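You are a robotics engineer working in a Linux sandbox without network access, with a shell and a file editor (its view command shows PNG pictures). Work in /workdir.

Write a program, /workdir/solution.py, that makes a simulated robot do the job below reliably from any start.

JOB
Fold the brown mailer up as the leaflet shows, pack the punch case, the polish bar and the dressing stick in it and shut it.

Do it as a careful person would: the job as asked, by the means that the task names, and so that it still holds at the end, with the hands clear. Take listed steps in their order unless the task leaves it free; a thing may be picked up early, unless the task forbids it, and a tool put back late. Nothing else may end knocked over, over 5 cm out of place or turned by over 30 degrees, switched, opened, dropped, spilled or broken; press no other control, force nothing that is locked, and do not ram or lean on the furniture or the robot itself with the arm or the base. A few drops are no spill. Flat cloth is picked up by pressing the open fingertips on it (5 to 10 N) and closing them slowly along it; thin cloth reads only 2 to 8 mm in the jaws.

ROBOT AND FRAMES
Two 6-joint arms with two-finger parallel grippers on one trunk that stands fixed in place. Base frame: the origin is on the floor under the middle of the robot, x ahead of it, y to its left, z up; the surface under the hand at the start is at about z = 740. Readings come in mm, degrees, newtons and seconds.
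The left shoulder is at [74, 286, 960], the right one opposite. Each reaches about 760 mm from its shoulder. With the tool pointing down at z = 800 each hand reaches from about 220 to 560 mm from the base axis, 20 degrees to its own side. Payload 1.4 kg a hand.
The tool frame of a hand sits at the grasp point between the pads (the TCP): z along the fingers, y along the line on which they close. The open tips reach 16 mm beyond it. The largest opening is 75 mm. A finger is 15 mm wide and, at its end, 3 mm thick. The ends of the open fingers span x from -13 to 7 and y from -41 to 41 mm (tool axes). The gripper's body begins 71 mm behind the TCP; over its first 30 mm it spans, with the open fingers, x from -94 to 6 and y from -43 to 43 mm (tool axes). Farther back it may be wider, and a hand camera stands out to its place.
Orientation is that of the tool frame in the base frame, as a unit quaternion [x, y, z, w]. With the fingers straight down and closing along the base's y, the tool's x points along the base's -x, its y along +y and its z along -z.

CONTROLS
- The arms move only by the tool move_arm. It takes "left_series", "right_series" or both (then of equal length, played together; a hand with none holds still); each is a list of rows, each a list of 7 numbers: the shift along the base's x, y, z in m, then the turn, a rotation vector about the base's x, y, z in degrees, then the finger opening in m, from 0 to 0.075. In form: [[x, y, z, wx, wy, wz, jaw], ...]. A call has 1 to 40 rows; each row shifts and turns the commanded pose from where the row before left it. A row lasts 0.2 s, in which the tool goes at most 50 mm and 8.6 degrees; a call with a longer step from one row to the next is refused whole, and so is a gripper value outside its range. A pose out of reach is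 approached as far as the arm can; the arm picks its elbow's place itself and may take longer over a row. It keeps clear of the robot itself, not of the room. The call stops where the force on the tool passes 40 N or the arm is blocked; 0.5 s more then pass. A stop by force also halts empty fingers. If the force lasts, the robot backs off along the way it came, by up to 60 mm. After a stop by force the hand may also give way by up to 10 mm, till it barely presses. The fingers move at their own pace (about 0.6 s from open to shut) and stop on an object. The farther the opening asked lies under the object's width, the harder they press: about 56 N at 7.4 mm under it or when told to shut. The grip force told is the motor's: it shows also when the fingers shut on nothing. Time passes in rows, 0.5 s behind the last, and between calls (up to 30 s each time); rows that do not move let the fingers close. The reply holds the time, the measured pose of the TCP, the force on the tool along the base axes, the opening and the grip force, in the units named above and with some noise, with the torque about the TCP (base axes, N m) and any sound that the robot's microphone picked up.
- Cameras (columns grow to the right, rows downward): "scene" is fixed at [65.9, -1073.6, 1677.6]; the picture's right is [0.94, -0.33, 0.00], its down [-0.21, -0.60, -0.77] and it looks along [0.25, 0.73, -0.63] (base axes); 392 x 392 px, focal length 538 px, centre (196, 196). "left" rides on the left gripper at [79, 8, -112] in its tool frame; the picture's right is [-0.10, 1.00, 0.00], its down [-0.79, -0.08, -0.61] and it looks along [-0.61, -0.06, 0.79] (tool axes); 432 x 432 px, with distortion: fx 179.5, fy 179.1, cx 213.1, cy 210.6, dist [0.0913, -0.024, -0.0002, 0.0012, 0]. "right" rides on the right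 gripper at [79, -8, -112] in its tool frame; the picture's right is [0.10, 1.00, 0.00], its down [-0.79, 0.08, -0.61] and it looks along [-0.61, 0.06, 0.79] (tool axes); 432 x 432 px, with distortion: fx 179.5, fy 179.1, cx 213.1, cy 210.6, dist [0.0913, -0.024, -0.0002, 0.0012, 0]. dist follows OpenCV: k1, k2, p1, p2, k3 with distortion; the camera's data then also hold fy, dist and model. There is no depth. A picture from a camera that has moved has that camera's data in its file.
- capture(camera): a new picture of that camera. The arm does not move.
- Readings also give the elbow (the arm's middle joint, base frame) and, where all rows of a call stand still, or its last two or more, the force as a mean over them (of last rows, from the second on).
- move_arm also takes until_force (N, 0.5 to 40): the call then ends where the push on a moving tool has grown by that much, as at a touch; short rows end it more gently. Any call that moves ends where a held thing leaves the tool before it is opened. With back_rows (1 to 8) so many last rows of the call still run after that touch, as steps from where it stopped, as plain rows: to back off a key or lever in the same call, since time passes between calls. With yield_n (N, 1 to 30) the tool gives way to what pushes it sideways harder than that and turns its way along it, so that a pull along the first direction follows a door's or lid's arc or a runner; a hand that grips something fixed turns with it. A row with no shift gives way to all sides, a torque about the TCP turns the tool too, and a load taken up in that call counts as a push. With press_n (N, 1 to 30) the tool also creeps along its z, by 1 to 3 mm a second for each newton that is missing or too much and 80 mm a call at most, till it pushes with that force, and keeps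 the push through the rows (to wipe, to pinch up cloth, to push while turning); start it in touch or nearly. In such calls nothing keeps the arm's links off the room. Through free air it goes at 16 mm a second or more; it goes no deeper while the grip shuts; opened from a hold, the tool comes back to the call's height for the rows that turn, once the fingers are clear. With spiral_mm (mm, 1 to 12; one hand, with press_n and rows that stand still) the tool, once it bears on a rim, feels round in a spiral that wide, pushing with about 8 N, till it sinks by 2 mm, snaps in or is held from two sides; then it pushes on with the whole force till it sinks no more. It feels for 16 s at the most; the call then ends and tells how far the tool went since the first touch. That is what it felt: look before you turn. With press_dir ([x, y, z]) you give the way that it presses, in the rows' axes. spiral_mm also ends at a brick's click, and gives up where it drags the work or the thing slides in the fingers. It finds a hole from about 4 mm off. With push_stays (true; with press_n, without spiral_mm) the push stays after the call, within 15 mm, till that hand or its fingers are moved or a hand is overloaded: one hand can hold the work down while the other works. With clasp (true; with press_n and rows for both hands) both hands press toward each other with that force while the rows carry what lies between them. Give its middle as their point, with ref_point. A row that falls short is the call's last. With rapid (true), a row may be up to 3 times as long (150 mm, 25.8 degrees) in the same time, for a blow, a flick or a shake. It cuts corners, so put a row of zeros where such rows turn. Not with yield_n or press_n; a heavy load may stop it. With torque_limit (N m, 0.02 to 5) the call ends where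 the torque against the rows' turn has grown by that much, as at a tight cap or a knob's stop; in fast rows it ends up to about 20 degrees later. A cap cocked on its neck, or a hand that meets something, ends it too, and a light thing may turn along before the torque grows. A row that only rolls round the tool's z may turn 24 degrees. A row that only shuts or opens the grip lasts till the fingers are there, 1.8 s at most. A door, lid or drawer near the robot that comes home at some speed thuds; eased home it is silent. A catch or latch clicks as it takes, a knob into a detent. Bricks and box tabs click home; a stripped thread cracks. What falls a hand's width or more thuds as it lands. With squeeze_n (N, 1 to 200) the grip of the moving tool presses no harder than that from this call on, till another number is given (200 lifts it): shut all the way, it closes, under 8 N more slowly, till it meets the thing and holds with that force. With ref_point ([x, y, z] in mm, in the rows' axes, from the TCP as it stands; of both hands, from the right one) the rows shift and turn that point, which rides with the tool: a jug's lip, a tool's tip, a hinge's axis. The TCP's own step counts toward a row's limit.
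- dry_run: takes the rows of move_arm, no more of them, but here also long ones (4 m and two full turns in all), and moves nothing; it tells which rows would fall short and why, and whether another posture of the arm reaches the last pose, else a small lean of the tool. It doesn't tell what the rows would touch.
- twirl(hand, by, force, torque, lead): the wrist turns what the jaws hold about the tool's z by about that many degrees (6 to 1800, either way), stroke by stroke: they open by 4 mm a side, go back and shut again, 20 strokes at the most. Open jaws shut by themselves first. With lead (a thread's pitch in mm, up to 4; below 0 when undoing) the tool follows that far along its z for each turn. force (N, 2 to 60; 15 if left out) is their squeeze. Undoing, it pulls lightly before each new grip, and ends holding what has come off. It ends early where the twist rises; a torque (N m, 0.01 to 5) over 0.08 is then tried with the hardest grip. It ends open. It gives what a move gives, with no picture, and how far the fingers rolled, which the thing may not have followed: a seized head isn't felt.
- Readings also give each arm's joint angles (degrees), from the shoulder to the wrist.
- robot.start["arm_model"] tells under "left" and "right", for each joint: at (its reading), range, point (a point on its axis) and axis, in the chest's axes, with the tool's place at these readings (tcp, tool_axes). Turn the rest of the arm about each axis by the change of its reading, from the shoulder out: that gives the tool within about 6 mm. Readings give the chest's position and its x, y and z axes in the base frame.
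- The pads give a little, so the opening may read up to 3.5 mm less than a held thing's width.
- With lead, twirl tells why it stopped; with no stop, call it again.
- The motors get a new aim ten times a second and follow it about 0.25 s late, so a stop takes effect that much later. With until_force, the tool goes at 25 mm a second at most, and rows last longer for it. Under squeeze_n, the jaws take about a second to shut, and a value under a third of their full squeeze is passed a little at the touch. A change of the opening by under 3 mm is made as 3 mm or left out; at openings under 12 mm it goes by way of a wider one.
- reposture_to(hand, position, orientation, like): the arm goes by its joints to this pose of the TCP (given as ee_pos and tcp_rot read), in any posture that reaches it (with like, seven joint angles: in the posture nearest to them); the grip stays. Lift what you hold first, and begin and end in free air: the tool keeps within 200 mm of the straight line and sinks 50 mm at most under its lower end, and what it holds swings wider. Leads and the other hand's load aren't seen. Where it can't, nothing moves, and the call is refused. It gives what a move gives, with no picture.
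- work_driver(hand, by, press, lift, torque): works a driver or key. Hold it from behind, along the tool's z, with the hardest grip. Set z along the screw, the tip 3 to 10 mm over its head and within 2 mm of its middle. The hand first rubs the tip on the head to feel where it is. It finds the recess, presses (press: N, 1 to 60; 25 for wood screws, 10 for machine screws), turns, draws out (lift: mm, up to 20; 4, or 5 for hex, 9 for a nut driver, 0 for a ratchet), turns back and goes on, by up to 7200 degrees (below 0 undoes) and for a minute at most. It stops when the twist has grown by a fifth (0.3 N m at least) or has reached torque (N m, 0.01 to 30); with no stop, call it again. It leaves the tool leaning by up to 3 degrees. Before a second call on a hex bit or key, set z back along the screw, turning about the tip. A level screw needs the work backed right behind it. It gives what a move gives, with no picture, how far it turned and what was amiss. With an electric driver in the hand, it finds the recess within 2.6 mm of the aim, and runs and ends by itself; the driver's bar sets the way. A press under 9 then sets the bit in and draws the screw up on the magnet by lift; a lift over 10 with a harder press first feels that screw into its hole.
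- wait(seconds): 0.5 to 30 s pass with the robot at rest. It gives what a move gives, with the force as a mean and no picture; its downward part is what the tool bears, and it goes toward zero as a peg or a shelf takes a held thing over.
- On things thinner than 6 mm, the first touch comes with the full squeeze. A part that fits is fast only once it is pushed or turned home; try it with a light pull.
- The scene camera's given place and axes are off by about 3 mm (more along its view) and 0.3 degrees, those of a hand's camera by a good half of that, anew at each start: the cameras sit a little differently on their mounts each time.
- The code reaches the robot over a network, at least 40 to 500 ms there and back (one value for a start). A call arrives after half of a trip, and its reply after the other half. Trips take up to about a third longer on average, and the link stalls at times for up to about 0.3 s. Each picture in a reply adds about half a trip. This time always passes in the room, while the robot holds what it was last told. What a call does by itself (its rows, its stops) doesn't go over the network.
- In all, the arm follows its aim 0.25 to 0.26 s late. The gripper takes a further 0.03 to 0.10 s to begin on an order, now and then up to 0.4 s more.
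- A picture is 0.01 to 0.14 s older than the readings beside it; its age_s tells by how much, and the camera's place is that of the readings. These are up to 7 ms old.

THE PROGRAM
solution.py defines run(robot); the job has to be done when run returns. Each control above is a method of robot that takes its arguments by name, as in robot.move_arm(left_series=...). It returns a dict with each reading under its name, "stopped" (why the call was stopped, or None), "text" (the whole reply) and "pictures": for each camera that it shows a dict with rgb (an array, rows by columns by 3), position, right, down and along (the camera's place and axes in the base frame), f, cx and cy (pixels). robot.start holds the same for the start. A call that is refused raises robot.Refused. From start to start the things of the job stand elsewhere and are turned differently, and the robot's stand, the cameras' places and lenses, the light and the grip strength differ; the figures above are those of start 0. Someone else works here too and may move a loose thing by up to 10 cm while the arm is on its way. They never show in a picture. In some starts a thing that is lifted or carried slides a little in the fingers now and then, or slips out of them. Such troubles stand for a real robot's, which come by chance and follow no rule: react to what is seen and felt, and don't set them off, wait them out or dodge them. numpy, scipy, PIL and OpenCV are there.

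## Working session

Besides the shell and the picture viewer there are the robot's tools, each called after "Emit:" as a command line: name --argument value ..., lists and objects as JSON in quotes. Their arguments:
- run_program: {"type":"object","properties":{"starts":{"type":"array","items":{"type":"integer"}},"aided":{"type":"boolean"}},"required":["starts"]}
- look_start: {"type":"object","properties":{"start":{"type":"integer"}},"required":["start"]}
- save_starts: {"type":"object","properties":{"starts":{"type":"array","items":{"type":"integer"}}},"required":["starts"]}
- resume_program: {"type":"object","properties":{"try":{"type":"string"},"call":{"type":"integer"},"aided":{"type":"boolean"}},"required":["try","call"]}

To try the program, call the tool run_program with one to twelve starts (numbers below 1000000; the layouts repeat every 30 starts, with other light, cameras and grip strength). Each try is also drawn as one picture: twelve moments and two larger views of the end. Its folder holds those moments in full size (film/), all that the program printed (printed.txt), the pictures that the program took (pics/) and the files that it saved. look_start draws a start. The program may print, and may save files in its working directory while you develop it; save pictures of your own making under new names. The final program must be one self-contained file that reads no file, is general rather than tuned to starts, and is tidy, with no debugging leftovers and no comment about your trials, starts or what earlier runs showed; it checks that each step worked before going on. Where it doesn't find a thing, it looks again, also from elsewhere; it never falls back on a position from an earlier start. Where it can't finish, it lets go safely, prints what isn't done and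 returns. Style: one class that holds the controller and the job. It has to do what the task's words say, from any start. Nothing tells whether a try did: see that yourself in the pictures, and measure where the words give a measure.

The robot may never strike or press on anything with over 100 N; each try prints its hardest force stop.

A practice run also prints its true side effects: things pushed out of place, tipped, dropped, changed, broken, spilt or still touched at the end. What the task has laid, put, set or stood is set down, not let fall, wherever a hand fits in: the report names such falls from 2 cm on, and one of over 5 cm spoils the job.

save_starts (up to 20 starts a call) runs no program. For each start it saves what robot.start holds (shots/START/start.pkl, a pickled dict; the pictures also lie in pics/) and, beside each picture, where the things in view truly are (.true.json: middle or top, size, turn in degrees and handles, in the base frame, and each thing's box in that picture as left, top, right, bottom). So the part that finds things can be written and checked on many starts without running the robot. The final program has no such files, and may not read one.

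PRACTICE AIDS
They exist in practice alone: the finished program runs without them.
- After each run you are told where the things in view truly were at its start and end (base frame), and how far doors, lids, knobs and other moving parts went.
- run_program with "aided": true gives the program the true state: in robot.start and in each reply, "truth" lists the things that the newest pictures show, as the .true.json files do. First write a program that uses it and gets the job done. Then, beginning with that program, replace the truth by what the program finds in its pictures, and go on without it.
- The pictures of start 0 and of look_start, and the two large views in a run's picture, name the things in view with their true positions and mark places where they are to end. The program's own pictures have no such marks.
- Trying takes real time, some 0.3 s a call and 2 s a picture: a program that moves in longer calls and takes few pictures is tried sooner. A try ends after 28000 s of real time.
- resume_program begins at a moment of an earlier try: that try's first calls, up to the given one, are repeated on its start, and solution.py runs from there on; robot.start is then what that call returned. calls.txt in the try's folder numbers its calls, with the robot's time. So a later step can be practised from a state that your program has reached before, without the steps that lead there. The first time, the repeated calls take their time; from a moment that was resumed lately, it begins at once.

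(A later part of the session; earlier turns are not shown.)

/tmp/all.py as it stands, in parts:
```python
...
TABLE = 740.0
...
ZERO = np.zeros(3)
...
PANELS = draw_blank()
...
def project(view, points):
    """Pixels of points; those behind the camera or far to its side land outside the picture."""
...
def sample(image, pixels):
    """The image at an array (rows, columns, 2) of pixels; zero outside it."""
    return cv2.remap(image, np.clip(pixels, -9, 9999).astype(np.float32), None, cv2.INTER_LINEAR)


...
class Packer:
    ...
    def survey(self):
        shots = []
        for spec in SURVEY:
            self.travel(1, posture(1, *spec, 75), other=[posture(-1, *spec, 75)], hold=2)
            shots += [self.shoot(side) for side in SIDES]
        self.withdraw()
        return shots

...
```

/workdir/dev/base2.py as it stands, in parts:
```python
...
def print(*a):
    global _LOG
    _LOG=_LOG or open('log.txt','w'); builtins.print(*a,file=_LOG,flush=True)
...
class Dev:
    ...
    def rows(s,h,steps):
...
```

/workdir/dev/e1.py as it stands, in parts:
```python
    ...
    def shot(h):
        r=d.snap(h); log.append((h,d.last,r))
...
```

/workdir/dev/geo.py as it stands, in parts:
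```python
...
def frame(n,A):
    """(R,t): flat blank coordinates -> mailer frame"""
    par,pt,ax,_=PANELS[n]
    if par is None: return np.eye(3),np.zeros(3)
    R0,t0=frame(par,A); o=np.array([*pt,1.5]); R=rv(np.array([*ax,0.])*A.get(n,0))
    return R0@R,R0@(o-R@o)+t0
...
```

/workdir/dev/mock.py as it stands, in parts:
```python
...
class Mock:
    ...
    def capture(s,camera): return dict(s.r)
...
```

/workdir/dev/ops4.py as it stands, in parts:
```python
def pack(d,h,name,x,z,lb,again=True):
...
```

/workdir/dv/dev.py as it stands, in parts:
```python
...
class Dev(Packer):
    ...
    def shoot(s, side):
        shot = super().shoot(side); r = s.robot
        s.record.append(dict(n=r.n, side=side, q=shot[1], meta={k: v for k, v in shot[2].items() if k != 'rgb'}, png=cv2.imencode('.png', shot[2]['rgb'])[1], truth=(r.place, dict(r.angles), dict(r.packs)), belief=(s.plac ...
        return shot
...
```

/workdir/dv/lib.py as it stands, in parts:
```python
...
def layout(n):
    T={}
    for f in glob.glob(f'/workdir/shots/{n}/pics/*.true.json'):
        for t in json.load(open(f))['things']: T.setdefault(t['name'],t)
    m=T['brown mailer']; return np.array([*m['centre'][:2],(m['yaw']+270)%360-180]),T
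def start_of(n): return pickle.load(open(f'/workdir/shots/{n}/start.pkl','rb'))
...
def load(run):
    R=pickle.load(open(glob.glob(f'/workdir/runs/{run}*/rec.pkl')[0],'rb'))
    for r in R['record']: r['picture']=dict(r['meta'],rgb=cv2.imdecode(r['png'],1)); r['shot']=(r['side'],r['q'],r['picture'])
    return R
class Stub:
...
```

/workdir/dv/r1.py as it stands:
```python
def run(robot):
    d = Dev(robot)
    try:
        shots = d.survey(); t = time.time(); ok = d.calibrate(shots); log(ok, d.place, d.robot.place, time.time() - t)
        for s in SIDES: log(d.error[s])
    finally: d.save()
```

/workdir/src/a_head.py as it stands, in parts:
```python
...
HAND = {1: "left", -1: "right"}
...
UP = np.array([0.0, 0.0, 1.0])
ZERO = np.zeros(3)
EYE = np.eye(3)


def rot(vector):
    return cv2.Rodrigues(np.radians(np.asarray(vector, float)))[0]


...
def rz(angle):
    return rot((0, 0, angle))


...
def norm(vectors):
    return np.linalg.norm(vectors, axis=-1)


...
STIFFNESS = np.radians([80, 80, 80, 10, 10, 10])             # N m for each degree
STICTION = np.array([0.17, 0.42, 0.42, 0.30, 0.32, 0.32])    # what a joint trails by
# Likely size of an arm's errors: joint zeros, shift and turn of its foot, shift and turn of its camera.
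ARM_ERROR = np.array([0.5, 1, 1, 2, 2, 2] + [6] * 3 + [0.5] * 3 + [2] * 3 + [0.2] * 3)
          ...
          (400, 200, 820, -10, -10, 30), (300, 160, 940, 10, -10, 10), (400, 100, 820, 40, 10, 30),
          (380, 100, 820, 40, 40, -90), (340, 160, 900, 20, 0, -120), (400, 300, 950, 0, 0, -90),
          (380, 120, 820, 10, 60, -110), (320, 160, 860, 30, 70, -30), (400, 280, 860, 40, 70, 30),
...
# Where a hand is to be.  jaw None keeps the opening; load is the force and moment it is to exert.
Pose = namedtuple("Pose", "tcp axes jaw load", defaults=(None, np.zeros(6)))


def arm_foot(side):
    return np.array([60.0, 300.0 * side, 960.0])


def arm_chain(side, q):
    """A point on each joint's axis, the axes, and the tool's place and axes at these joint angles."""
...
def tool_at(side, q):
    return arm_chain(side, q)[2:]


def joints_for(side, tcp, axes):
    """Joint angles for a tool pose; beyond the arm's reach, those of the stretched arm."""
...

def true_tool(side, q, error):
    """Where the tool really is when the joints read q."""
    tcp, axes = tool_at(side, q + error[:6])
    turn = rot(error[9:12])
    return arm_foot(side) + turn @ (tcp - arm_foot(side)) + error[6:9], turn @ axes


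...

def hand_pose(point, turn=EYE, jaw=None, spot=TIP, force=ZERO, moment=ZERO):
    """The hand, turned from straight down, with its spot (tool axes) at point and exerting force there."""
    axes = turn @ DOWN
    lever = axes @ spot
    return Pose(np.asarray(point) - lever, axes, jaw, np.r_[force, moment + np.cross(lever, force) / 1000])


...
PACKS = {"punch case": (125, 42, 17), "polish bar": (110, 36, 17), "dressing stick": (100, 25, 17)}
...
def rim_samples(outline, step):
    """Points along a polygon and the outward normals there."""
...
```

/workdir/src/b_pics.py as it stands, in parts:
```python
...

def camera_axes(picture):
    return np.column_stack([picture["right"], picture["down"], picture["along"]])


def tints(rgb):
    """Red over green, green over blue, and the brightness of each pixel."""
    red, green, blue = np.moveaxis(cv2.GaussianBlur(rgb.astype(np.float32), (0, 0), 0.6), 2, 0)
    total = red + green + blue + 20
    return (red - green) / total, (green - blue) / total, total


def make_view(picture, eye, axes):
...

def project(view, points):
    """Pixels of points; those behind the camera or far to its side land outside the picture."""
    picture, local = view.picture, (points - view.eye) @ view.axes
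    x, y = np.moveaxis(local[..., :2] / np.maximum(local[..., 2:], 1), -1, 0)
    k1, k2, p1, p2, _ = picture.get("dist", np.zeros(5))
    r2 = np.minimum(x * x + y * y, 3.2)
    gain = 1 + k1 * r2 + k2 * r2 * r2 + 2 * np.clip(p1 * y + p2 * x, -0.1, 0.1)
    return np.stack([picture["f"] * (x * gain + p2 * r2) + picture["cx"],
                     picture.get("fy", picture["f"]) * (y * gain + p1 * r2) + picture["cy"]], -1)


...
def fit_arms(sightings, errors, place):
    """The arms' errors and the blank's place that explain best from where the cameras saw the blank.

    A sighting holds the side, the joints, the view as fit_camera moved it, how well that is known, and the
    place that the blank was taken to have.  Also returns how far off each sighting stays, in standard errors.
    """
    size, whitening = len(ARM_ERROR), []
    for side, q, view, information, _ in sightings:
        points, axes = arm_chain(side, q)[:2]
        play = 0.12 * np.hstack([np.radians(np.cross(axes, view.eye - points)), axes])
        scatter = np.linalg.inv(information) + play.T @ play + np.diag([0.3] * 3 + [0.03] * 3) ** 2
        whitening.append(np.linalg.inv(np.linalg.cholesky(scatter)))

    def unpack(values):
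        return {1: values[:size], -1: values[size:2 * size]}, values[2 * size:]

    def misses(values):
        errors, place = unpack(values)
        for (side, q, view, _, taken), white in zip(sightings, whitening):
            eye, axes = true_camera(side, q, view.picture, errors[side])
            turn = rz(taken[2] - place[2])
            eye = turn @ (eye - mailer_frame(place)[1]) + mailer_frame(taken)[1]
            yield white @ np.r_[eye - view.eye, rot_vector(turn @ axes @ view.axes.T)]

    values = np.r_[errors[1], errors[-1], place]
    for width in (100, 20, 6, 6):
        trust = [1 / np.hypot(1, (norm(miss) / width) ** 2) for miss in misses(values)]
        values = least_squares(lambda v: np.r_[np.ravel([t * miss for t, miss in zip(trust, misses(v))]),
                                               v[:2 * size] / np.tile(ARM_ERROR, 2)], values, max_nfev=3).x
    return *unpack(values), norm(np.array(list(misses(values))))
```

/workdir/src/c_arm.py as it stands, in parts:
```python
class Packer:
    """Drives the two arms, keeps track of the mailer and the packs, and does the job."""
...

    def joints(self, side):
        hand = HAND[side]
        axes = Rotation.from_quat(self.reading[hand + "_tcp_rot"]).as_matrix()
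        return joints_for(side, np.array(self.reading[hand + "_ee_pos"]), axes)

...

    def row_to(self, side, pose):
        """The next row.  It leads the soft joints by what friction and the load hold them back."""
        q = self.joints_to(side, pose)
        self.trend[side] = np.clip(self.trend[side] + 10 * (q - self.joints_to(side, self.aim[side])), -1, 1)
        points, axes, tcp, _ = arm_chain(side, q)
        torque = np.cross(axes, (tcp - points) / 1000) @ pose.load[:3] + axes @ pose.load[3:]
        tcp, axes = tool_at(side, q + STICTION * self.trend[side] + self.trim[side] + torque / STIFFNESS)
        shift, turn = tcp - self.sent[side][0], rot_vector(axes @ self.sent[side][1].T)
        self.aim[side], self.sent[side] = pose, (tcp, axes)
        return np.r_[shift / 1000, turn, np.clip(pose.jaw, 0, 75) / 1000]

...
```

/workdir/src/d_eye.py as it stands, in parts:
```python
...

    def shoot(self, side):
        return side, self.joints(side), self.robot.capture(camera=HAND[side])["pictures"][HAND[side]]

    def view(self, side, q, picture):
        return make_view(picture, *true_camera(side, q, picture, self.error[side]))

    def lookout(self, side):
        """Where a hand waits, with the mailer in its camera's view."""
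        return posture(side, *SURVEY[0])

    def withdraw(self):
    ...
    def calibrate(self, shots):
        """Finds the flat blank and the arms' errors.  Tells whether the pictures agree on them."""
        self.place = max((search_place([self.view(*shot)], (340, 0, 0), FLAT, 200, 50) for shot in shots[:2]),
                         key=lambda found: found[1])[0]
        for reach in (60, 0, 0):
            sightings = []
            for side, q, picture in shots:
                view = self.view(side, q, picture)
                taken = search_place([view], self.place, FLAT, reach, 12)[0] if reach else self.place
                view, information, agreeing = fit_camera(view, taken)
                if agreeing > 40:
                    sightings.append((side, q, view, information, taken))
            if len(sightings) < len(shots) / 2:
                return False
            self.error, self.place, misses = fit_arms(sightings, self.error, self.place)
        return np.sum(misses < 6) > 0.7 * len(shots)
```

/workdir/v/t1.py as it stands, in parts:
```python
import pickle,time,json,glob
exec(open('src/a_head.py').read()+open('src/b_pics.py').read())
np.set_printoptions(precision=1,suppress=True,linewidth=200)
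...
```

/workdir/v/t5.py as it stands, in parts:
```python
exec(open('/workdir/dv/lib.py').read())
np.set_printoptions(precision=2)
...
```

```bash
cd /workdir; python3 - <<'E'
s=open('src/a_head.py').read()
s=s.replace('''# Likely size of an arm's errors''','''FLEX = np.array([0, 0.04, 0.04, 0.28, 0.6, 0.1])             # degrees for each N m, beyond what the motor reads
HANG = np.array([0, 0.08, 0.03, 0.14, 0.06, 0.25])           # the play that weight takes up
BACKLASH = np.array([0.11, 0.04, 0.05, 0.05, 0.01, 0.04])    # the play that motion takes up
WEIGHTS = np.array([11.3, 6.2, 7.0, 6.9])                    # at the elbow, the wrist's two joints and the hand
# Likely size of an arm's errors''')
s=s.replace('''STICTION = np.array([0.17, 0.42, 0.42, 0.30, 0.32, 0.32]) ''','''STICTION = np.array([0.26, 0.40, 0.42, 0.30, 0.32, 0.32]) ''')
a=s.index('def true_tool'); b=s.index('def hand_pose')
s=s[:a]+'''def sag(side, q):
    """How far the links hang beyond what the motors read."""
    points, axes, tcp, tool = arm_chain(side, q)
    loads = np.vstack([points[2:5], tcp + tool @ (-40, 0, -90)])
    levers = np.array([WEIGHTS[first:] @ (loads[first:] - point) for first, point in zip((0, 0, 1, 2, 3, 3), points)])
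    torque = (levers[:, 0] * axes[:, 1] - levers[:, 1] * axes[:, 0]) / 1000
    return FLEX * torque + HANG * np.tanh(torque / 0.1)


def true_tool(side, q, error):
    """Where the tool really is when the links stand at q."""
    tcp, axes = tool_at(side, q + error[:6])
    turn = rot(error[9:12])
    return arm_foot(side) + turn @ (tcp - arm_foot(side)) + error[6:9], turn @ axes


def true_camera(shot, error):
    """Where a hand's camera really was for a shot, and its axes."""
    tcp, axes = true_tool(shot.side, shot.q, error)
    return tcp + axes @ (shot.mount + error[12:15]), axes @ rot(error[15:]) @ shot.mount_axes


'''+s[b:]
s=s.replace('''defaults=(None, np.zeros(6)))
''','''defaults=(None, np.zeros(6)))
# A hand's picture, with the links' angles and the camera's given place and axes in the tool frame.
Shot = namedtuple("Shot", "side q picture mount mount_axes")
''')
open('src/a_head.py','w').write(s)

s=open('src/b_pics.py').read()
s=s.replace('''def camera_axes(picture):
    return np.column_stack([picture["right"], picture["down"], picture["along"]])


''','')
s=s.replace("A sighting holds the side, the joints, the view as fit_camera moved it, how well that is known, and the\n    place that the blank was taken to have.  Also","A sighting holds the shot, its view as fit_camera moved it, how well that is known, and the place\n    that the blank was taken to have.  Also")
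s=s.replace('''for side, q, view, information, _ in sightings:
        points, axes = arm_chain(side, q)[:2]
        play = 0.12 *''','''for shot, view, information, _ in sightings:
        points, axes = arm_chain(shot.side, shot.q)[:2]
        play = 0.1 *''')
s=s.replace("for (side, q, view, _, taken), white","for (shot, view, _, taken), white").replace("true_camera(side, q, view.picture, errors[side])","true_camera(shot, errors[shot.side])")
s=s.replace("for width in (100, 20, 6, 6):","for width in (100, 20, 6):").replace("max_nfev=3","max_nfev=2")
open('src/b_pics.py','w').write(s)

s=open('src/c_arm.py').read()
a=s.index('    def joints(self'); b=s.index('    def row_to')
s=s[:a]+'''    def read_tool(self, side):
        return (np.array(self.reading[HAND[side] + "_ee_pos"]),
                Rotation.from_quat(self.reading[HAND[side] + "_tcp_rot"]).as_matrix())

    def opening(self, side):
        return self.reading[HAND[side] + "_gripper_width"]

    def joints(self, side):
        return joints_for(side, *self.read_tool(side)) - BACKLASH * self.trend[side]

    def links(self, side):
        return self.joints(side) + sag(side, self.joints(side))

    def pose(self, side):
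        return Pose(*true_tool(side, self.links(side), self.error[side]))

    def joints_to(self, side, pose):
        """What the joints read when the hand is truly at this pose."""
        error, foot = self.error[side], arm_foot(side)
        back = rot(-error[9:12])
        q = joints_for(side, foot + back @ (pose.tcp - error[6:9] - foot), back @ pose.axes) - error[:6]
        return q - sag(side, q)

    def take_over(self, side):
        """Goes on from where the hand is measured to be, as the robot does after a stop."""
        jaw = self.aim[side].jaw if side in self.aim else self.opening(side)
        self.trend[side], self.trim[side] = np.zeros(6), np.zeros(6)
        self.aim[side], self.sent[side] = self.pose(side)._replace(jaw=jaw), self.read_tool(side)

'''+s[b:]
open('src/c_arm.py','w').write(s)

s=open('src/d_eye.py').read()
a=s.index('    def shoot'); b=s.index('    def lookout')
s=s[:a]+'''    def shoot(self, side):
        picture = self.robot.capture(camera=HAND[side])["pictures"][HAND[side]]
        tcp, axes = self.read_tool(side)
        return Shot(side, self.links(side), picture, axes.T @ (picture["position"] - tcp),
                    axes.T @ np.column_stack([picture["right"], picture["down"], picture["along"]]))

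    def view(self, shot):
        return make_view(shot.picture, *true_camera(shot, self.error[shot.side]))

'''+s[b:]
s=s.replace("self.view(*shot)","self.view(shot)").replace('''for side, q, picture in shots:
                view = self.view(side, q, picture)''','''for shot in shots:
                view = self.view(shot)''').replace("(side, q, view, information, taken)","(shot, view, information, taken)").replace("(60, 0, 0)","(60, 0)")
open('src/d_eye.py','w').write(s)

s=open('dv/dev.py').read()
s=s.replace("q=shot[1], meta=","q=shot[1], mount=shot[3:], meta=")
open('dv/dev.py','w').write(s)
s=open('dv/lib.py').read()
s=s.replace("r['shot']=(r['side'],r['q'],r['picture'])","r['shot']=old_shot(r,R) if 'mount' not in r else Shot(r['side'],r['q'],r['picture'],*r['mount'])")
s+='''def camera_axes(p): return np.column_stack([p['right'],p['down'],p['along']])
def old_shot(r,R):
    s,q,p=r['side'],r['q'],r['picture']; tcp,ax=tool_at(s,q); L=min((l for l in R['lag'] if l[0]==s),key=lambda l:abs(l[2]-q).max())
    return Shot(s,q+sag(s,q)-BACKLASH*L[3],p,ax.T@(p['position']-tcp),ax.T@camera_axes(p))
'''
open('dv/lib.py','w').write(s)
E
cat > v/t3.py <<'E'
exec(open('/workdir/dv/lib.py').read())
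import cProfile,pstats
out={}
for n in (20,23,27,7):
    R=load(f'072_start{n}'); p=Packer(Stub()); f=fit_arms
    def fit_arms(*a):
        r=f(*a); out['m']=r[2]; return r
    t=time.time(); S=[r['shot'] for r in R['record']]
    if n==7: cProfile.run('p.calibrate(S)','/tmp/prof'); pstats.Stats('/tmp/prof').sort_stats('cumtime').print_stats(12)
    else: p.calibrate(S)
    fit_arms=f; print(n,round(time.time()-t),p.place,out['m']); out[n]=(p.error,p.place); print(p.error[1],p.error[-1])
pickle.dump(out,open('v/cal072.pkl','wb'))
E
python3 v/t3.py | cut -c1-180 | grep -v '^$'
```

```text
20 13 [ 240.8 -101.3    3.7] [1.9 2.  2.3 1.  2.6 0.8 2.4 1.6 1.8 2.3 1.7 2.2 1.6 0.9 2.3 0.9 1.5 1.4 2.6 1.1 2.7 2.2 3.3 1.7 2.5]
[-0.4 -0.2  0.1  2.3 -2.  -2.   4.5  2.2 -8.3 -0.3 -1.1  0.4 -2.5 -0.7  1.2 -0.1  0.   0. ] [-0.1  0.3  0.1 -0.9 -1.   0.3 -4.5 -2.2 -1.7  0.4 -0.9 -0.1 -0.2  0.3 -0.8  0.  -0.  -0
23 11 [325.   12.8  12.8] [1.6 1.1 2.1 1.6 3.6 4.6 1.7 5.4 1.7 1.3 2.5 1.6 2.5 2.2 1.  2.1 1.8 1.2 3.7 3.1 2.5 4.1 1.9 4.1 2.3 1.8]
[-0.   0.4 -0.2 -0.8 -2.9  2.7 -2.9  2.4 -2.4 -0.3 -1.   0.  -1.   0.9  2.9 -0.1 -0.1 -0.1] [-0.3  0.3  0.1  2.   1.4 -1.   2.9 -2.4 -3.7  0.3 -0.8 -0.3 -0.2  2.4 -2.  -0.  -0.  -0
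27 13 [372.9  42.4   0.5] [1.4 1.8 1.4 1.9 1.8 3.7 1.9 5.6 1.6 0.7 3.2 3.1 1.7 1.1 2.  2.1 2.6 1.1 1.7 3.5 1.2 2.6 3.8 2.9 1.2 2.8]
[ 0.2 -0.1 -0.1 -1.3 -0.3 -1.5 -2.8  0.4 -1.2 -0.2 -0.5 -0.2 -1.4  0.9 -0.9  0.1 -0.  -0. ] [ 0.  -0.   0.3  0.7  1.4  0.4  2.8 -0.4 -4.1  0.4 -0.8  0.   1.6 -0.8 -2.   0.1 -0.1  0
Sun Dec 27 11:42:36 2026    /tmp/prof
         3423573 function calls (3423501 primitive calls) in 14.525 seconds
   Ordered by: cumulative time
   List reduced from 274 to 12 due to restriction <12>
   ncalls  tottime  percall  cumtime  percall filename:lineno(function)
        1    0.000    0.000   14.526   14.526 {built-in method builtins.exec}
        1    0.003    0.003   14.526   14.526 <string>:1(<module>)
        1    0.007    0.007   14.523   14.523 /tmp/all.py:665(calibrate)
        2    0.000    0.000    5.436    2.718 /workdir/v/t3.py:6(fit_arms)
        2    0.002    0.001    5.436    2.718 /tmp/all.py:477(fit_arms)
    13176    0.241    0.000    5.297    0.000 /tmp/all.py:493(misses)
      480    0.044    0.000    5.284    0.011 /tmp/all.py:504(<lambda>)
7 15 [407.9  -3.3  29.1] [1.5 1.1 2.7 1.5 2.6 3.3 2.5 2.5 1.8 1.8 3.2 1.3 2.  3.  2.5 1.5 2.4 1.2 2.  1.5 4.8 2.4 2.5 2.  3.1 1.4]
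[ -0.2  -0.6  -0.2   5.3   3.2  -0.6  10.7  -0.8 -10.   -0.   -0.6   0.2  -1.2  -0.7   1.5  -0.1  -0.1   0. ] [  0.6   0.9   0.   -3.8  -0.3   0.4 -10.7   0.8   0.3   0.2  -1.4   0
```

```bash
cd /workdir; cat > v/t6.py <<'E'
exec(open('/workdir/dv/lib.py').read())
cal=pickle.load(open('v/cal072.pkl','rb')); ims=[]
G=np.stack(np.meshgrid(np.arange(900,80,-5.),np.arange(600,-600,-5.),[TABLE],indexing='ij'),-1)[:,:,0]
for n in (20,23,27,7):
    R=load(f'072_start{n}'); p=Packer(Stub()); p.error,p.place=cal[n]; V=[p.view(r['shot']) for r in R['record']]
    votes=sum(sample(v.table,project(v,G))>0.6 for v in V)
    im=cv2.applyColorMap(np.clip(votes*25,0,255).astype(np.uint8),cv2.COLORMAP_JET); im[votes==0]=0; ims.append(cv2.resize(im,None,fx=2,fy=2,interpolation=0))
cv2.imwrite('v/a.png',np.vstack([np.hstack(ims[:2]),np.hstack(ims[2:])]))
R=load('072_start23'); R2=load('072_start7')
cv2.imwrite('v/b.png',np.vstack([np.hstack([Q['record'][i]['picture']['rgb'][:330,:,::-1] for i in (16,17,1)]) for Q in (R,R2)]))
E
python3 v/t6.py
```

```text
(no output)
```

View /workdir/v/a.png

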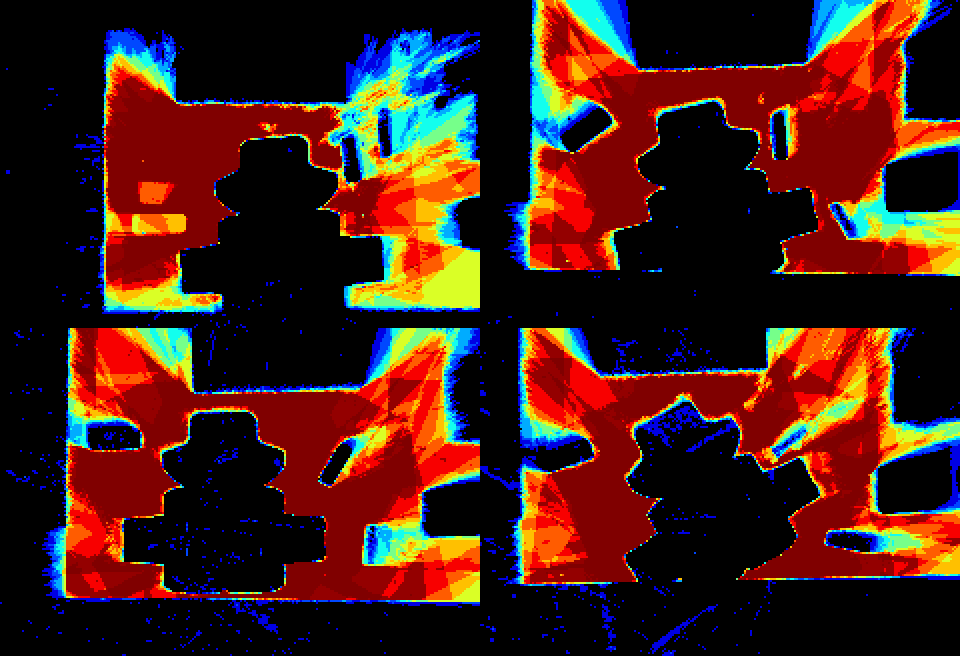

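View /workdir/v/b.png

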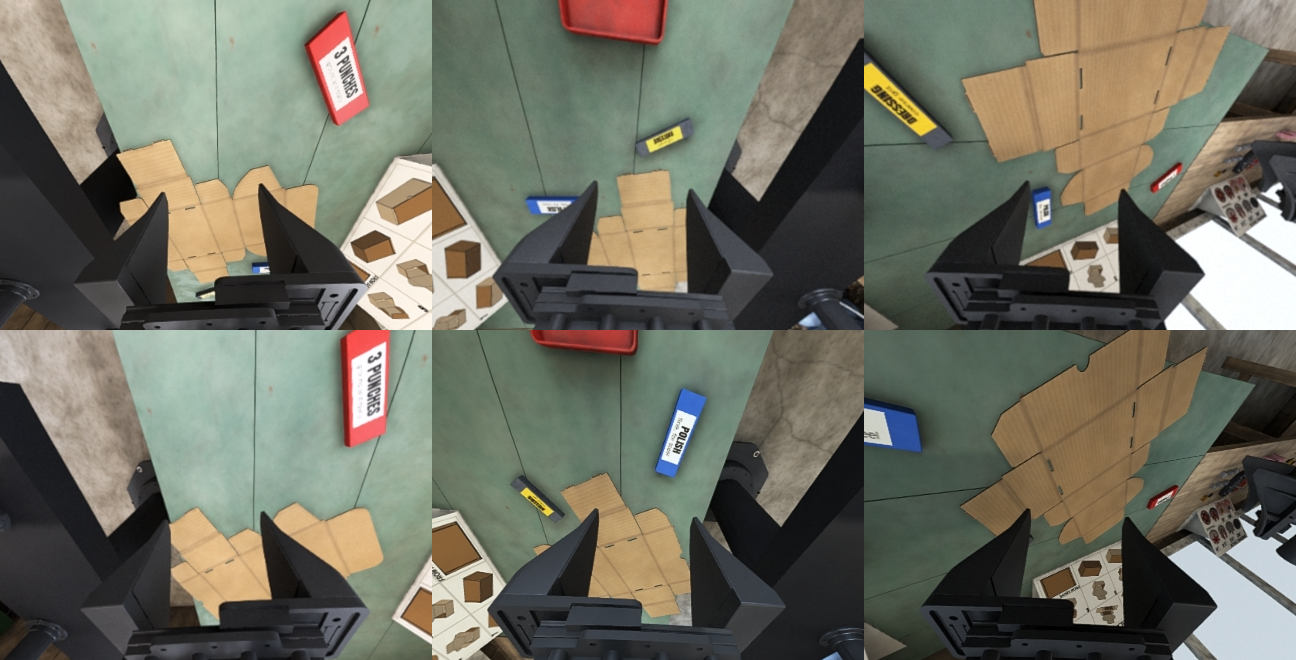

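```bash
cd /workdir; python3 - <<'E'
s=open('src/b_pics.py').read()
s=s.replace('''def project(view''','''def paint(view, name):
    """The pixels with the colour that tells a pack."""
    warm, yellow, _ = tints(view.picture["rgb"])
    return {"punch case": (warm > 0.2) & (yellow < 0.08), "polish bar": (yellow < -0.12) & (warm < -0.04),
            "dressing stick": (yellow > 0.25) & (warm < 0.2)}[name].astype(np.float32)


def project(view''',1)
s=s.rstrip('\n')+'''


def find_pack(view, name, floor):
    """How well the view shows a pack lying on the floor map, and its x, y and turn."""
    length, width, height = PACKS[name]
    rim, normals = rim_samples(np.array([(1, 1), (-1, 1), (-1, -1), (1, -1)]) * (length / 2, width / 2), 8)
    colour, ground = paint(view, name), np.maximum(view.card, view.table)
    marked = sample(colour, project(view, CELLS + height * UP)) * floor
    count, _, sizes, middles = cv2.connectedComponentsWithStats(cv2.dilate(np.uint8(marked > 0.5), None, iterations=3))

    def scores(centres, yaw, depths):
        points, out = centres[:, None] + (rim * (1, 1, 0)) @ rz(yaw).T, normals @ rz(yaw).T
        points[..., 2] += height * (((view.eye - points) * out).sum(2) < 0)
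        return sum(sample(ground, project(view, points + depth * out))
                   - sample(ground, project(view, points - depth * out)) for depth in depths).mean(1) / len(depths)

    found = [(0.0, (0, 0, 0))]
    for blob in 1 + np.argsort(-sizes[1:, cv2.CC_STAT_AREA])[:3]:
        best = (-1, (*(CELLS[0, 0, :2] + CELL * middles[blob, ::-1]), 0))
        for step, steps, turns, depths in ((6, 7, range(0, 180, 6), (8,)), (2, 3, range(-6, 7, 2), (2, 5)),
                                           (0.7, 2, (-1.4, -0.7, 0, 0.7, 1.4), (1, 2.5, 4))):
            x0, y0, yaw0 = best[1]
            grid = step * np.arange(-steps, steps + 1)
            centres = np.array([(x0 + dx, y0 + dy, TABLE) for dx in grid for dy in grid])
            trials = {yaw0 + turn: scores(centres, yaw0 + turn, depths) for turn in turns}
            best = max((score.max(), (*centres[score.argmax(), :2], yaw)) for yaw, score in trials.items())
        x, y, yaw = best[1]
        top = (np.vstack([rim * share for share in (0.3, 0.6, 0.85)]) * (1, 1, 0)) @ rz(yaw).T + (x, y, TABLE + height)
        if sample(colour, project(view, top[None])).mean() > 0.15:
            found.append((scores(np.array([(x, y, TABLE)]), yaw, (5,))[0], best[1]))
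    return max(found)


'''
open('src/b_pics.py','w').write(s)
s=open('src/a_head.py').read()
s=s.replace('''EYE = np.eye(3)
''','''EYE = np.eye(3)
CELL = 5.0                       # the floor map, of where the table is free, has cells of this size
CELLS = np.stack(np.meshgrid(np.arange(80, 900, CELL), np.arange(-600, 601, CELL), [TABLE], indexing="ij"), -1)[:, :, 0]
''')
open('src/a_head.py','w').write(s)
E
cat > v/t7.py <<'E'
exec(open('/workdir/dv/lib.py').read())
cal=pickle.load(open('v/cal072.pkl','rb')); floor=np.ones(CELLS.shape[:2],np.float32)
for n in (20,23,27,7):
    R=load(f'072_start{n}'); p=Packer(Stub()); p.error,p.place=cal[n]; t=time.time()
    for name in PACKS:
        s=f'{n} {name[:5]} '
        for r in R['record']:
            sc,pl=find_pack(p.view(r['shot']),name,floor); tp,_,T=r['truth']
            q=rz(tp[2]-p.place[2])[:2,:2]@(pl[:2]-p.place[:2])+tp[:2]; e=norm(q-T[name][:2]); a=(pl[2]+tp[2]-p.place[2]-T[name][3]+90)%180-90
            if sc>0.55: s+=f' {sc*100:.0f}:{e:.0f}/{a:.0f}'
        print(s)
    print(time.time()-t)
E
python3 v/t7.py
```

```text
20 punch  68:12/1 71:1/1 71:2/0 73:3/2 62:5/0 58:6/2 76:2/0
20 polis  87:1/1 94:2/1 94:1/1 96:1/1 67:6/3
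20 dress  93:3/-1 84:2/0 89:2/-0
4.53385853767395
23 punch  98:6/0 100:2/0 57:783/55
23 polis  100:1/-0 66:3/1
23 dress  58:4/0
4.013386964797974
27 punch  65:8/2
27 polis  99:2/-1 79:2/2 94:1/-2 87:2/0 100:3/-1 82:1/-1
27 dress  64:1/0
4.049857139587402
7 punch  57:4/1 64:6/-1 83:3/1
7 polis  83:3/1 95:2/1 57:72/14 94:2/0 65:67/8
7 dress  56:24/10 61:22/7 57:4/-0
4.175623416900635
```

```bash
cd /workdir; cat > v/t8.py <<'E'
exec(open('/workdir/dv/lib.py').read())
cal=pickle.load(open('v/cal072.pkl','rb')); rows=[]
for n in (20,23,27,7):
    R=load(f'072_start{n}'); p=Packer(Stub()); p.error,p.place=cal[n]; row=[]
    for name in PACKS:
        r=R['record'][16 if name=='punch case' else 17]; v=p.view(r['shot']); T=r['truth'][2][name]
        u=project(v,T[:3]).astype(int); f=lambda im:cv2.resize(cv2.getRectSubPix(im,(110,110),(float(u[0]),float(u[1]))),None,fx=2,fy=2,interpolation=0)
        row+=[f(v.picture['rgb'][...,::-1].copy()),f((np.dstack([paint(v,name),v.table,v.card])*255).astype(np.uint8))]
    rows.append(np.hstack(row))
cv2.imwrite('v/a.png',np.vstack(rows))
E
python3 v/t8.py
```

```text
(no output)
```

View /workdir/v/a.png

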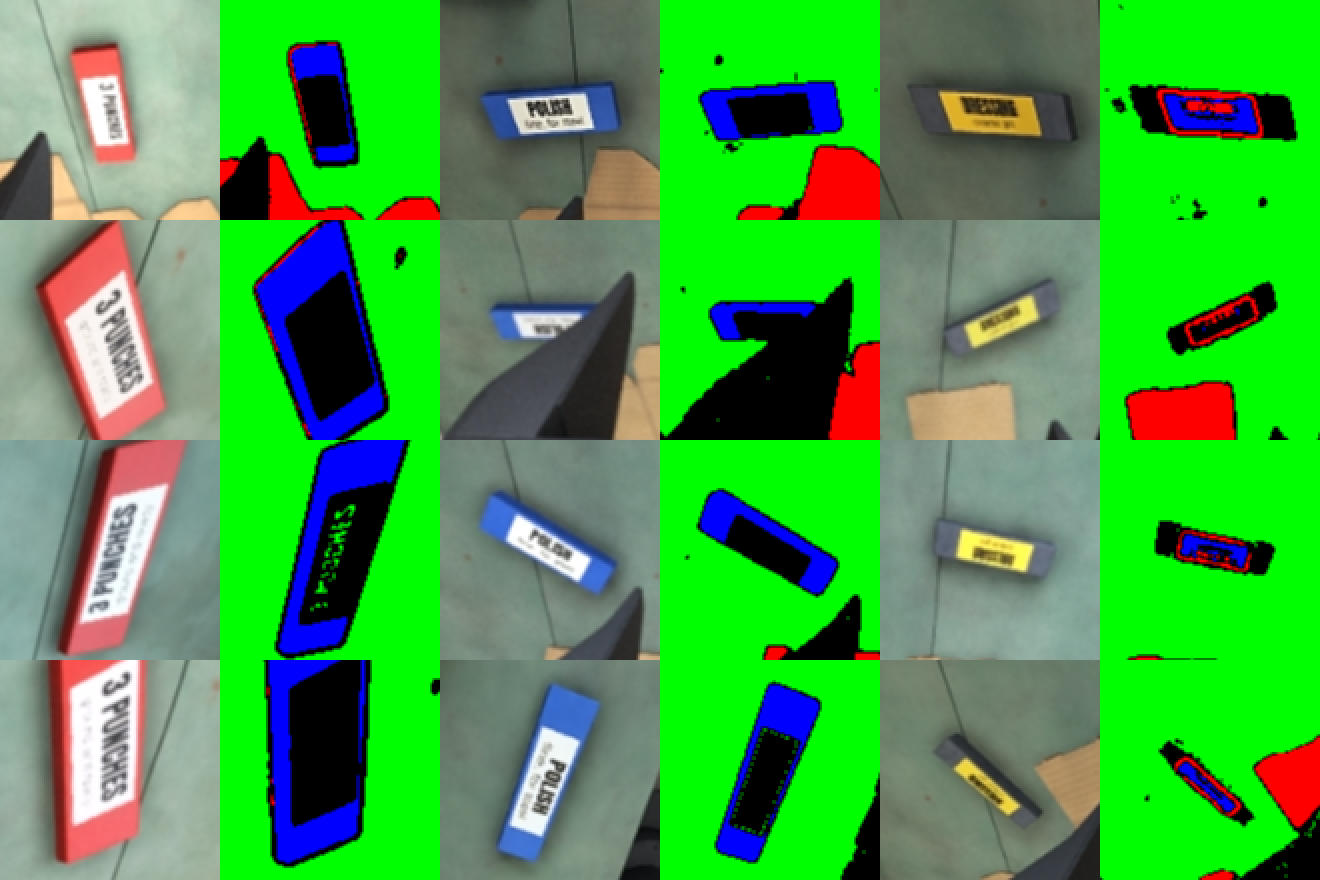

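```bash
cd /workdir; python3 - <<'E'
s=open('src/b_pics.py').read()
s=s.replace("(yellow > 0.25) & (warm < 0.2)}","(yellow > 0.15) & (yellow - warm > 0.13)}")
s=s.replace('''    colour, ground = paint(view, name), np.maximum(view.card, view.table)
''','''    colour = paint(view, name)
    ground = np.maximum(view.table, cv2.morphologyEx(view.card * (1 - colour), cv2.MORPH_OPEN, np.ones((7, 7))))
''')
s=s.replace('''        return sum(sample(ground, project(view, points + depth * out))
                   - sample(ground, project(view, points - depth * out)) for depth in depths).mean(1) / len(depths)''','''        return sum(sample(ground, project(view, points + depth * out))
                   - sample(ground, project(view, points - depth * out)) for depth in depths).mean(1) / len(depths)''')
open('src/b_pics.py','w').write(s)
s=open('src/a_head.py').read()
s=s.replace("(400, 300, 950, 0, 0, -90)","(400, 390, 950, 0, 0, -90)")
open('src/a_head.py','w').write(s)
E
python3 v/t7.py; cat > v/t9.py <<'E'
exec(open('/workdir/dv/lib.py').read())
floor=np.ones(CELLS.shape[:2],np.float32)
for n in range(30):
    st=start_of(n); pl,T=layout(n); s=f'{n} '
    for name in PACKS:
        s+='| '
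        for c,p in st['pictures'].items():
            sc,q=find_pack(make_view(p,p['position'],camera_axes(p)),name,floor)
            if sc>0.55: s+=f"{c[0]}{sc*100:.0f}:{norm(np.array(q[:2])-T[name]['centre'][:2]):.0f}/{(q[2]-T[name]['yaw']+90)%180-90:.0f} "
    print(s)
E
python3 v/t9.py
```

```text
20 punch  71:1/1 55:3/-1 79:5/1 69:2/0 57:5/0 59:6/2 76:2/-0
20 polis  87:1/1 94:2/1 94:1/1 96:1/1 67:6/3
20 dress  98:3/-1 90:3/1 62:8/-7 99:3/-0
6.70196008682251
23 punch  100:8/0 100:4/2 56:783/55
23 polis  100:1/-0 66:3/1
23 dress  73:1/-0 70:2/0 84:1/1 82:4/-0 100:2/-0 87:1/-1 59:4/0
6.347495794296265
27 punch  65:8/2
27 polis  99:2/-1 79:2/2 94:1/-2 87:2/0 100:3/-1 82:1/-1
27 dress  55:3/1 90:2/0 86:1/-0 84:1/1 100:1/0
6.013849496841431
7 punch  57:4/1 83:4/1
7 polis  83:3/1 95:2/1 57:72/14 94:2/0 65:67/8
7 dress  77:6/0 56:5/10 78:7/2 81:3/2 81:18/-0 69:3/0 74:8/-4
5.0319664478302
0 | s60:797/-32 l60:10/0 | s98:16/1 r81:15/1 l87:10/1 | 
1 | | r100:21/3 | r74:26/4 
2 | l67:4/-2 | r100:29/-7 | s86:4/-2 l79:30/-3 
3 | | s100:4/-1 r91:22/2 l87:5/5 | r62:39/5 
4 | s79:17/1 r58:809/2 l76:17/4 | r100:11/1 | r59:28/9 l59:67/1 
5 | | s66:14/-0 | r75:12/-1 
6 | | s80:5/2 l87:35/2 | s90:6/2 r81:5/-0 
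7 | r56:806/80 | r93:19/2 | s86:5/-1 
8 | l100:23/2 | s95:0/0 r94:17/1 | l83:10/6 
9 | s56:4/-1 r56:26/11 | | r86:15/1 
10 | l71:27/2 | | r57:21/11 l82:14/2 
11 | s91:2/0 l59:12/2 | r93:10/1 | l83:24/1 
12 | l71:37/-2 | s61:21/-2 r67:34/-8 | r60:6/-7 l72:53/4 
13 | s86:5/1 l90:11/-1 | | r78:12/1 l80:22/-1 
14 | s97:3/1 l71:6/-1 | r65:26/4 l94:19/-2 | r86:28/0 
15 | s88:6/-1 l100:10/-1 | s83:5/-1 r66:42/4 | r79:29/2 
16 | | | r85:12/-3 l88:20/-2 
17 | s69:7/3 | r91:3/-0 | s82:20/-0 r62:5/4 
18 | s77:2/1 | l72:30/1 | r64:29/-2 
19 | l85:29/-9 | | r66:10/-0 l66:85/0 
20 | r67:24/0 | r98:8/1 | r100:4/1 
21 | s94:1/2 l83:19/8 | s77:15/-0 r100:11/0 | r70:4/2 
22 | | r92:24/1 | 
23 | r57:763/53 | s98:13/1 | r83:18/-3 
24 | s67:3/-1 | | l74:64/-4 
25 | r65:43/9 l74:51/2 | r67:14/-3 l62:28/6 | r84:20/-2 
26 | | r91:16/2 | r86:19/3 
27 | s79:3/-1 r57:800/90 | r89:12/-2 l91:21/2 | r94:10/-1 
28 | s100:1/0 r57:770/-36 | l79:38/5 | r83:6/-1 
29 | s78:2/0 l79:14/-2 | r86:41/5 l58:55/4 | l72:34/-1 
```

```bash
cd /workdir
python3 - <<'E'
s=open('src/b_pics.py').read()
s=s.replace('''def find_pack(view''','''def on_map(outlines, margin=0):
    """The cells of the floor map within margin of these polygons."""
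    mask = np.zeros(CELLS.shape[:2], np.uint8)
    for outline in outlines:
        corners = [np.round((outline[:, 1::-1] - CELLS[0, 0, 1::-1]) / CELL).astype(np.int32)]
        cv2.polylines(cv2.fillPoly(mask, corners, 1), corners, True, 1, 1 + int(2 * margin / CELL))
    return mask > 0


def footprint(place, names=tuple(PANELS)):
    """The outlines of flat panels on the table."""
    return [PANELS[name].outline @ rz(place[2])[:2, :2].T + place[:2] for name in names]


def pack_outline(name, place):
    corners = np.array([(1, 1), (-1, 1), (-1, -1), (1, -1)]) * PACKS[name][:2] / 2
    return corners @ rz(place[2])[:2, :2].T + place[:2]


def map_floor(views, place):
    """Where the table top is free of all but the flat blank and the packs."""
    bare = sum(sample(view.table, project(view, CELLS)) > 0.6 for view in views) >= 2
    bare = cv2.morphologyEx(np.uint8(bare), cv2.MORPH_OPEN, np.ones((3, 3))) > 0
    floor = np.uint8(bare | on_map(footprint(place)))
    floor = cv2.morphologyEx(floor, cv2.MORPH_CLOSE, cv2.getStructuringElement(cv2.MORPH_ELLIPSE, (15, 15)))
    floor[:np.argmax(bare.sum(1) * CELL > 200)] = 0
    return floor > 0


def find_pack(view''')
s=s.replace('''    length, width, height = PACKS[name]
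    rim, normals = rim_samples(np.array([(1, 1), (-1, 1), (-1, -1), (1, -1)]) * (length / 2, width / 2), 8)
''','''    height, (rim, normals) = PACKS[name][2], rim_samples(pack_outline(name, ZERO), 8)
''')
open('src/b_pics.py','w').write(s)
E
cat > src/f_pack.py <<'E'

    # ------------------------------------------------------------------------------------- packing

    def plan_stations(self):
        """Chooses where on the table each part of the folding is done."""
        ahead = CELLS[:, 0, 0][self.floor[:, abs(CELLS[0, :, 1]) < 150].mean(1) > 0.6]
        edge, end = ahead[0], ahead[np.argmax(np.diff(ahead, append=9999) > 30)]
        self.lead = side = 1 if self.place[1] - 3 * self.place[2] > 0 else -1
        self.stations = {"front": np.array([max(min(385, end - 318), edge + 135), 40 * side, -22 * side]),
                         "back": np.array([max(min(355, end - 322), edge + 70), 45 * side, -4 * side]),
                         "sides": np.array([390, 0, 0])}

    def needed_floor(self):
        """The cells that the blank and the hands will sweep while it is folded."""
        stops = [self.place, *self.stations.values()]
        middle = [name for name in PANELS if name == "base" or name[0] in ("outer", "top", "inner")]
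        outlines = [outline for start, end, names in zip(stops, stops[1:], (PANELS, PANELS, middle))
                    for u in np.linspace(0, 1, 8) for outline in footprint(start + u * (end - start), names)]
        beside = np.array([(-60, -315), (-60, 315), (75, 315), (75, -315)]) + stops[-1][:2]
        return on_map([*outlines, beside], 10) | (abs(CELLS[..., 1]) < 170)

    def spot_for(self, name, needed):
        """The nearest place that a pack can be slid to, easy to reach and off the needed cells."""
        here = self.packs[name]
        others = [pack_outline(other, place) for other, place in self.packs.items() if other != name]
        shape = np.uint8(on_map([pack_outline(name, np.array([*CELLS[15, 15, :2], here[2]]))])[:31, :31])
        mailer = footprint(self.place, ["base"] if self.locked else PANELS)
        passable = cv2.erode(np.uint8(self.floor & ~on_map(others + mailer)), shape)
        free = cv2.erode(np.uint8(self.floor & ~needed & ~on_map(others, 22)), shape) > 0
        reach = norm((CELLS - arm_foot(np.sign(here[1])))[..., :2])
        spots = CELLS[free & (reach > 215) & (reach < 505) & (CELLS[..., 1] * np.sign(here[1]) > 225)][:, :2]
        if not len(spots):
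            return None
        ways = here[:2] + np.linspace(0, 1, 30)[:, None] * (spots[:, None] - here[:2])
        blocked = 1 - sample(np.float32(passable), (ways - CELLS[0, 0, :2])[..., ::-1] / CELL).mean(1)
        return spots[np.argmin(norm(spots - here[:2]) * (1 + 10 * blocked))]
E
cat > v/t10.py <<'E'
exec(open('/workdir/dv/lib.py').read())
ims=[]
for n in range(30):
    st=start_of(n); pl,T=layout(n); p=Packer(Stub(n)); p.place=pl
    V=[make_view(q,q['position'],camera_axes(q)) for q in st['pictures'].values()]
    bare=cv2.morphologyEx(np.uint8(sum(sample(v.table,project(v,CELLS))>0.6 for v in V[:1])>0),cv2.MORPH_OPEN,np.ones((5,5)))
    seen=cv2.morphologyEx(np.uint8(sum(sample(v.table,project(v,CELLS))>0.6 for v in V)>0),cv2.MORPH_OPEN,np.ones((5,5)))>0
    p.packs={k:np.array([*T[k]['centre'][:2],T[k]['yaw']]) for k in PACKS}
    xs=CELLS[:,0,0][bare.sum(1)>12]; ys=CELLS[0,:,1][bare.sum(0)>12]; edge=xs[0]; left=max(ys[-1],pack_outline('punch case',p.packs['punch case'])[:,1].max()+10)
    X,Y=CELLS[...,0],CELLS[...,1]
    tray=np.uint8(sum(sample(paint(v,'punch case'),project(v,CELLS+25*UP))>.5 for v in V)>0)*(Y<-300); tray=cv2.morphologyEx(np.uint8(tray),cv2.MORPH_OPEN,np.ones((3,3)))>0
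    ty=Y[tray].max() if tray.any() else -450; tx=X[tray].mean() if tray.any() else 420
    p.floor=(X>=edge)&(Y<left)&(X<edge+525)&~((Y<ty)&(abs(X-tx)<70))
    p.plan_stations(); need=p.needed_floor(); s=f'{n} edge {edge} left {left} tray {ty} lead {p.lead} A {p.stations["front"][0]} '
    im=np.dstack([p.floor*60,p.floor*90+seen*30,need*70+on_map(footprint(pl))*100]).astype(np.uint8)
    for k in PACKS: im[on_map([pack_outline(k,p.packs[k])])]=(0,0,255)
    for k in sorted(PACKS,key=lambda k:-abs(p.packs[k][1])):
        q=p.spot_for(k,need); s+=f'| {None if q is None else round(norm(q-p.packs[k][:2]))} '
        if q is not None: p.packs[k]=np.r_[q,p.packs[k][2]]; im[on_map([pack_outline(k,p.packs[k])])]=255
    print(s); im=im[::-1,::-1][20:].copy(); cv2.putText(im,str(n),(3,14),0,.5,(0,255,255)); ims.append(im)
cv2.imwrite('v/a.png',np.vstack([np.hstack(ims[i:i+5]) for i in range(0,30,5)]))
E
python3 v/t10.py
```

```text
0 edge 185.0 left 405.0 tray -470.0 lead -1 A 385 | 23 | 106 | 136 
1 edge 180.0 left 535.0 tray -320.0 lead 1 A 382.0 | 37 | 118 | 82 
2 edge 170.0 left 385.0 tray -465.0 lead 1 A 372.0 | 1 | 7 | 92 
3 edge 175.0 left 445.0 tray -425.0 lead -1 A 377.0 | 14 | 54 | 0 
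4 edge 180.0 left 480.0 tray -395.0 lead 1 A 382.0 | 1 | 38 | 28 
5 edge 230.0 left 435.0 tray -440.0 lead 1 A 385 | 2 | 1 | 60 
6 edge 170.0 left 390.0 tray -495.0 lead -1 A 372.0 | 1 | 63 | 66 
7 edge 280.0 left 490.0 tray -375.0 lead -1 A 415.0 | 32 | 69 | 182 
8 edge 170.0 left 485.0 tray -380.0 lead 1 A 372.0 | 15 | 41 | 44 
9 edge 175.0 left 485.0 tray -380.0 lead -1 A 377.0 | 1 | 56 | 114 
10 edge 195.0 left 468.8569814824574 tray -450.0 lead -1 A 385 | 4 | 1 | 106 
11 edge 150.0 left 440.0 tray -420.0 lead 1 A 352.0 | 2 | 28 | 25 
12 edge 165.0 left 440.0 tray -420.0 lead 1 A 367.0 | 43 | 44 | 131 
13 edge 185.0 left 485.0 tray -365.0 lead -1 A 385 | 42 | 109 | 112 
14 edge 140.0 left 485.0 tray -375.0 lead 1 A 342.0 | 16 | 72 | 80 
15 edge 180.0 left 540.0 tray -310.0 lead 1 A 382.0 | 1 | 147 | 360 
16 edge 225.0 left 490.0 tray -370.0 lead -1 A 385 | 79 | 105 | 206 
17 edge 285.0 left 485.0 tray -385.0 lead -1 A 420.0 | 1 | 91 | 125 
18 edge 185.0 left 485.0 tray -360.0 lead 1 A 385 | 73 | 132 | 58 
19 edge 175.0 left 600.0 tray -410.0 lead 1 A 377.0 | 1 | 0 | 31 
20 edge 125.0 left 355.0 tray -550.0 lead -1 A 327.0 | 1 | 36 | 113 
21 edge 140.0 left 390.0 tray -505.0 lead -1 A 342.0 | 47 | 14 | 128 
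22 edge 200.0 left 365.0 tray -465.0 lead 1 A 385 | 3 | 39 | 75 
23 edge 230.0 left 490.0 tray -365.0 lead -1 A 385 | 15 | 81 | 164 
24 edge 175.0 left 440.0 tray -425.0 lead -1 A 377.0 | 5 | 40 | 16 
25 edge 155.0 left 390.0 tray -480.0 lead -1 A 357.0 | 5 | 21 | 53 
26 edge 175.0 left 485.0 tray -405.0 lead -1 A 377.0 | 2 | 13 | 168 
27 edge 230.0 left 440.0 tray -415.0 lead 1 A 385 | 61 | 35 | 11 
28 edge 180.0 left 340.0 tray -530.0 lead -1 A 382.0 | 2 | 42 | 68 
29 edge 225.0 left 440.0 tray -425.0 lead 1 A 385 | 1 | 9 | 37 
```

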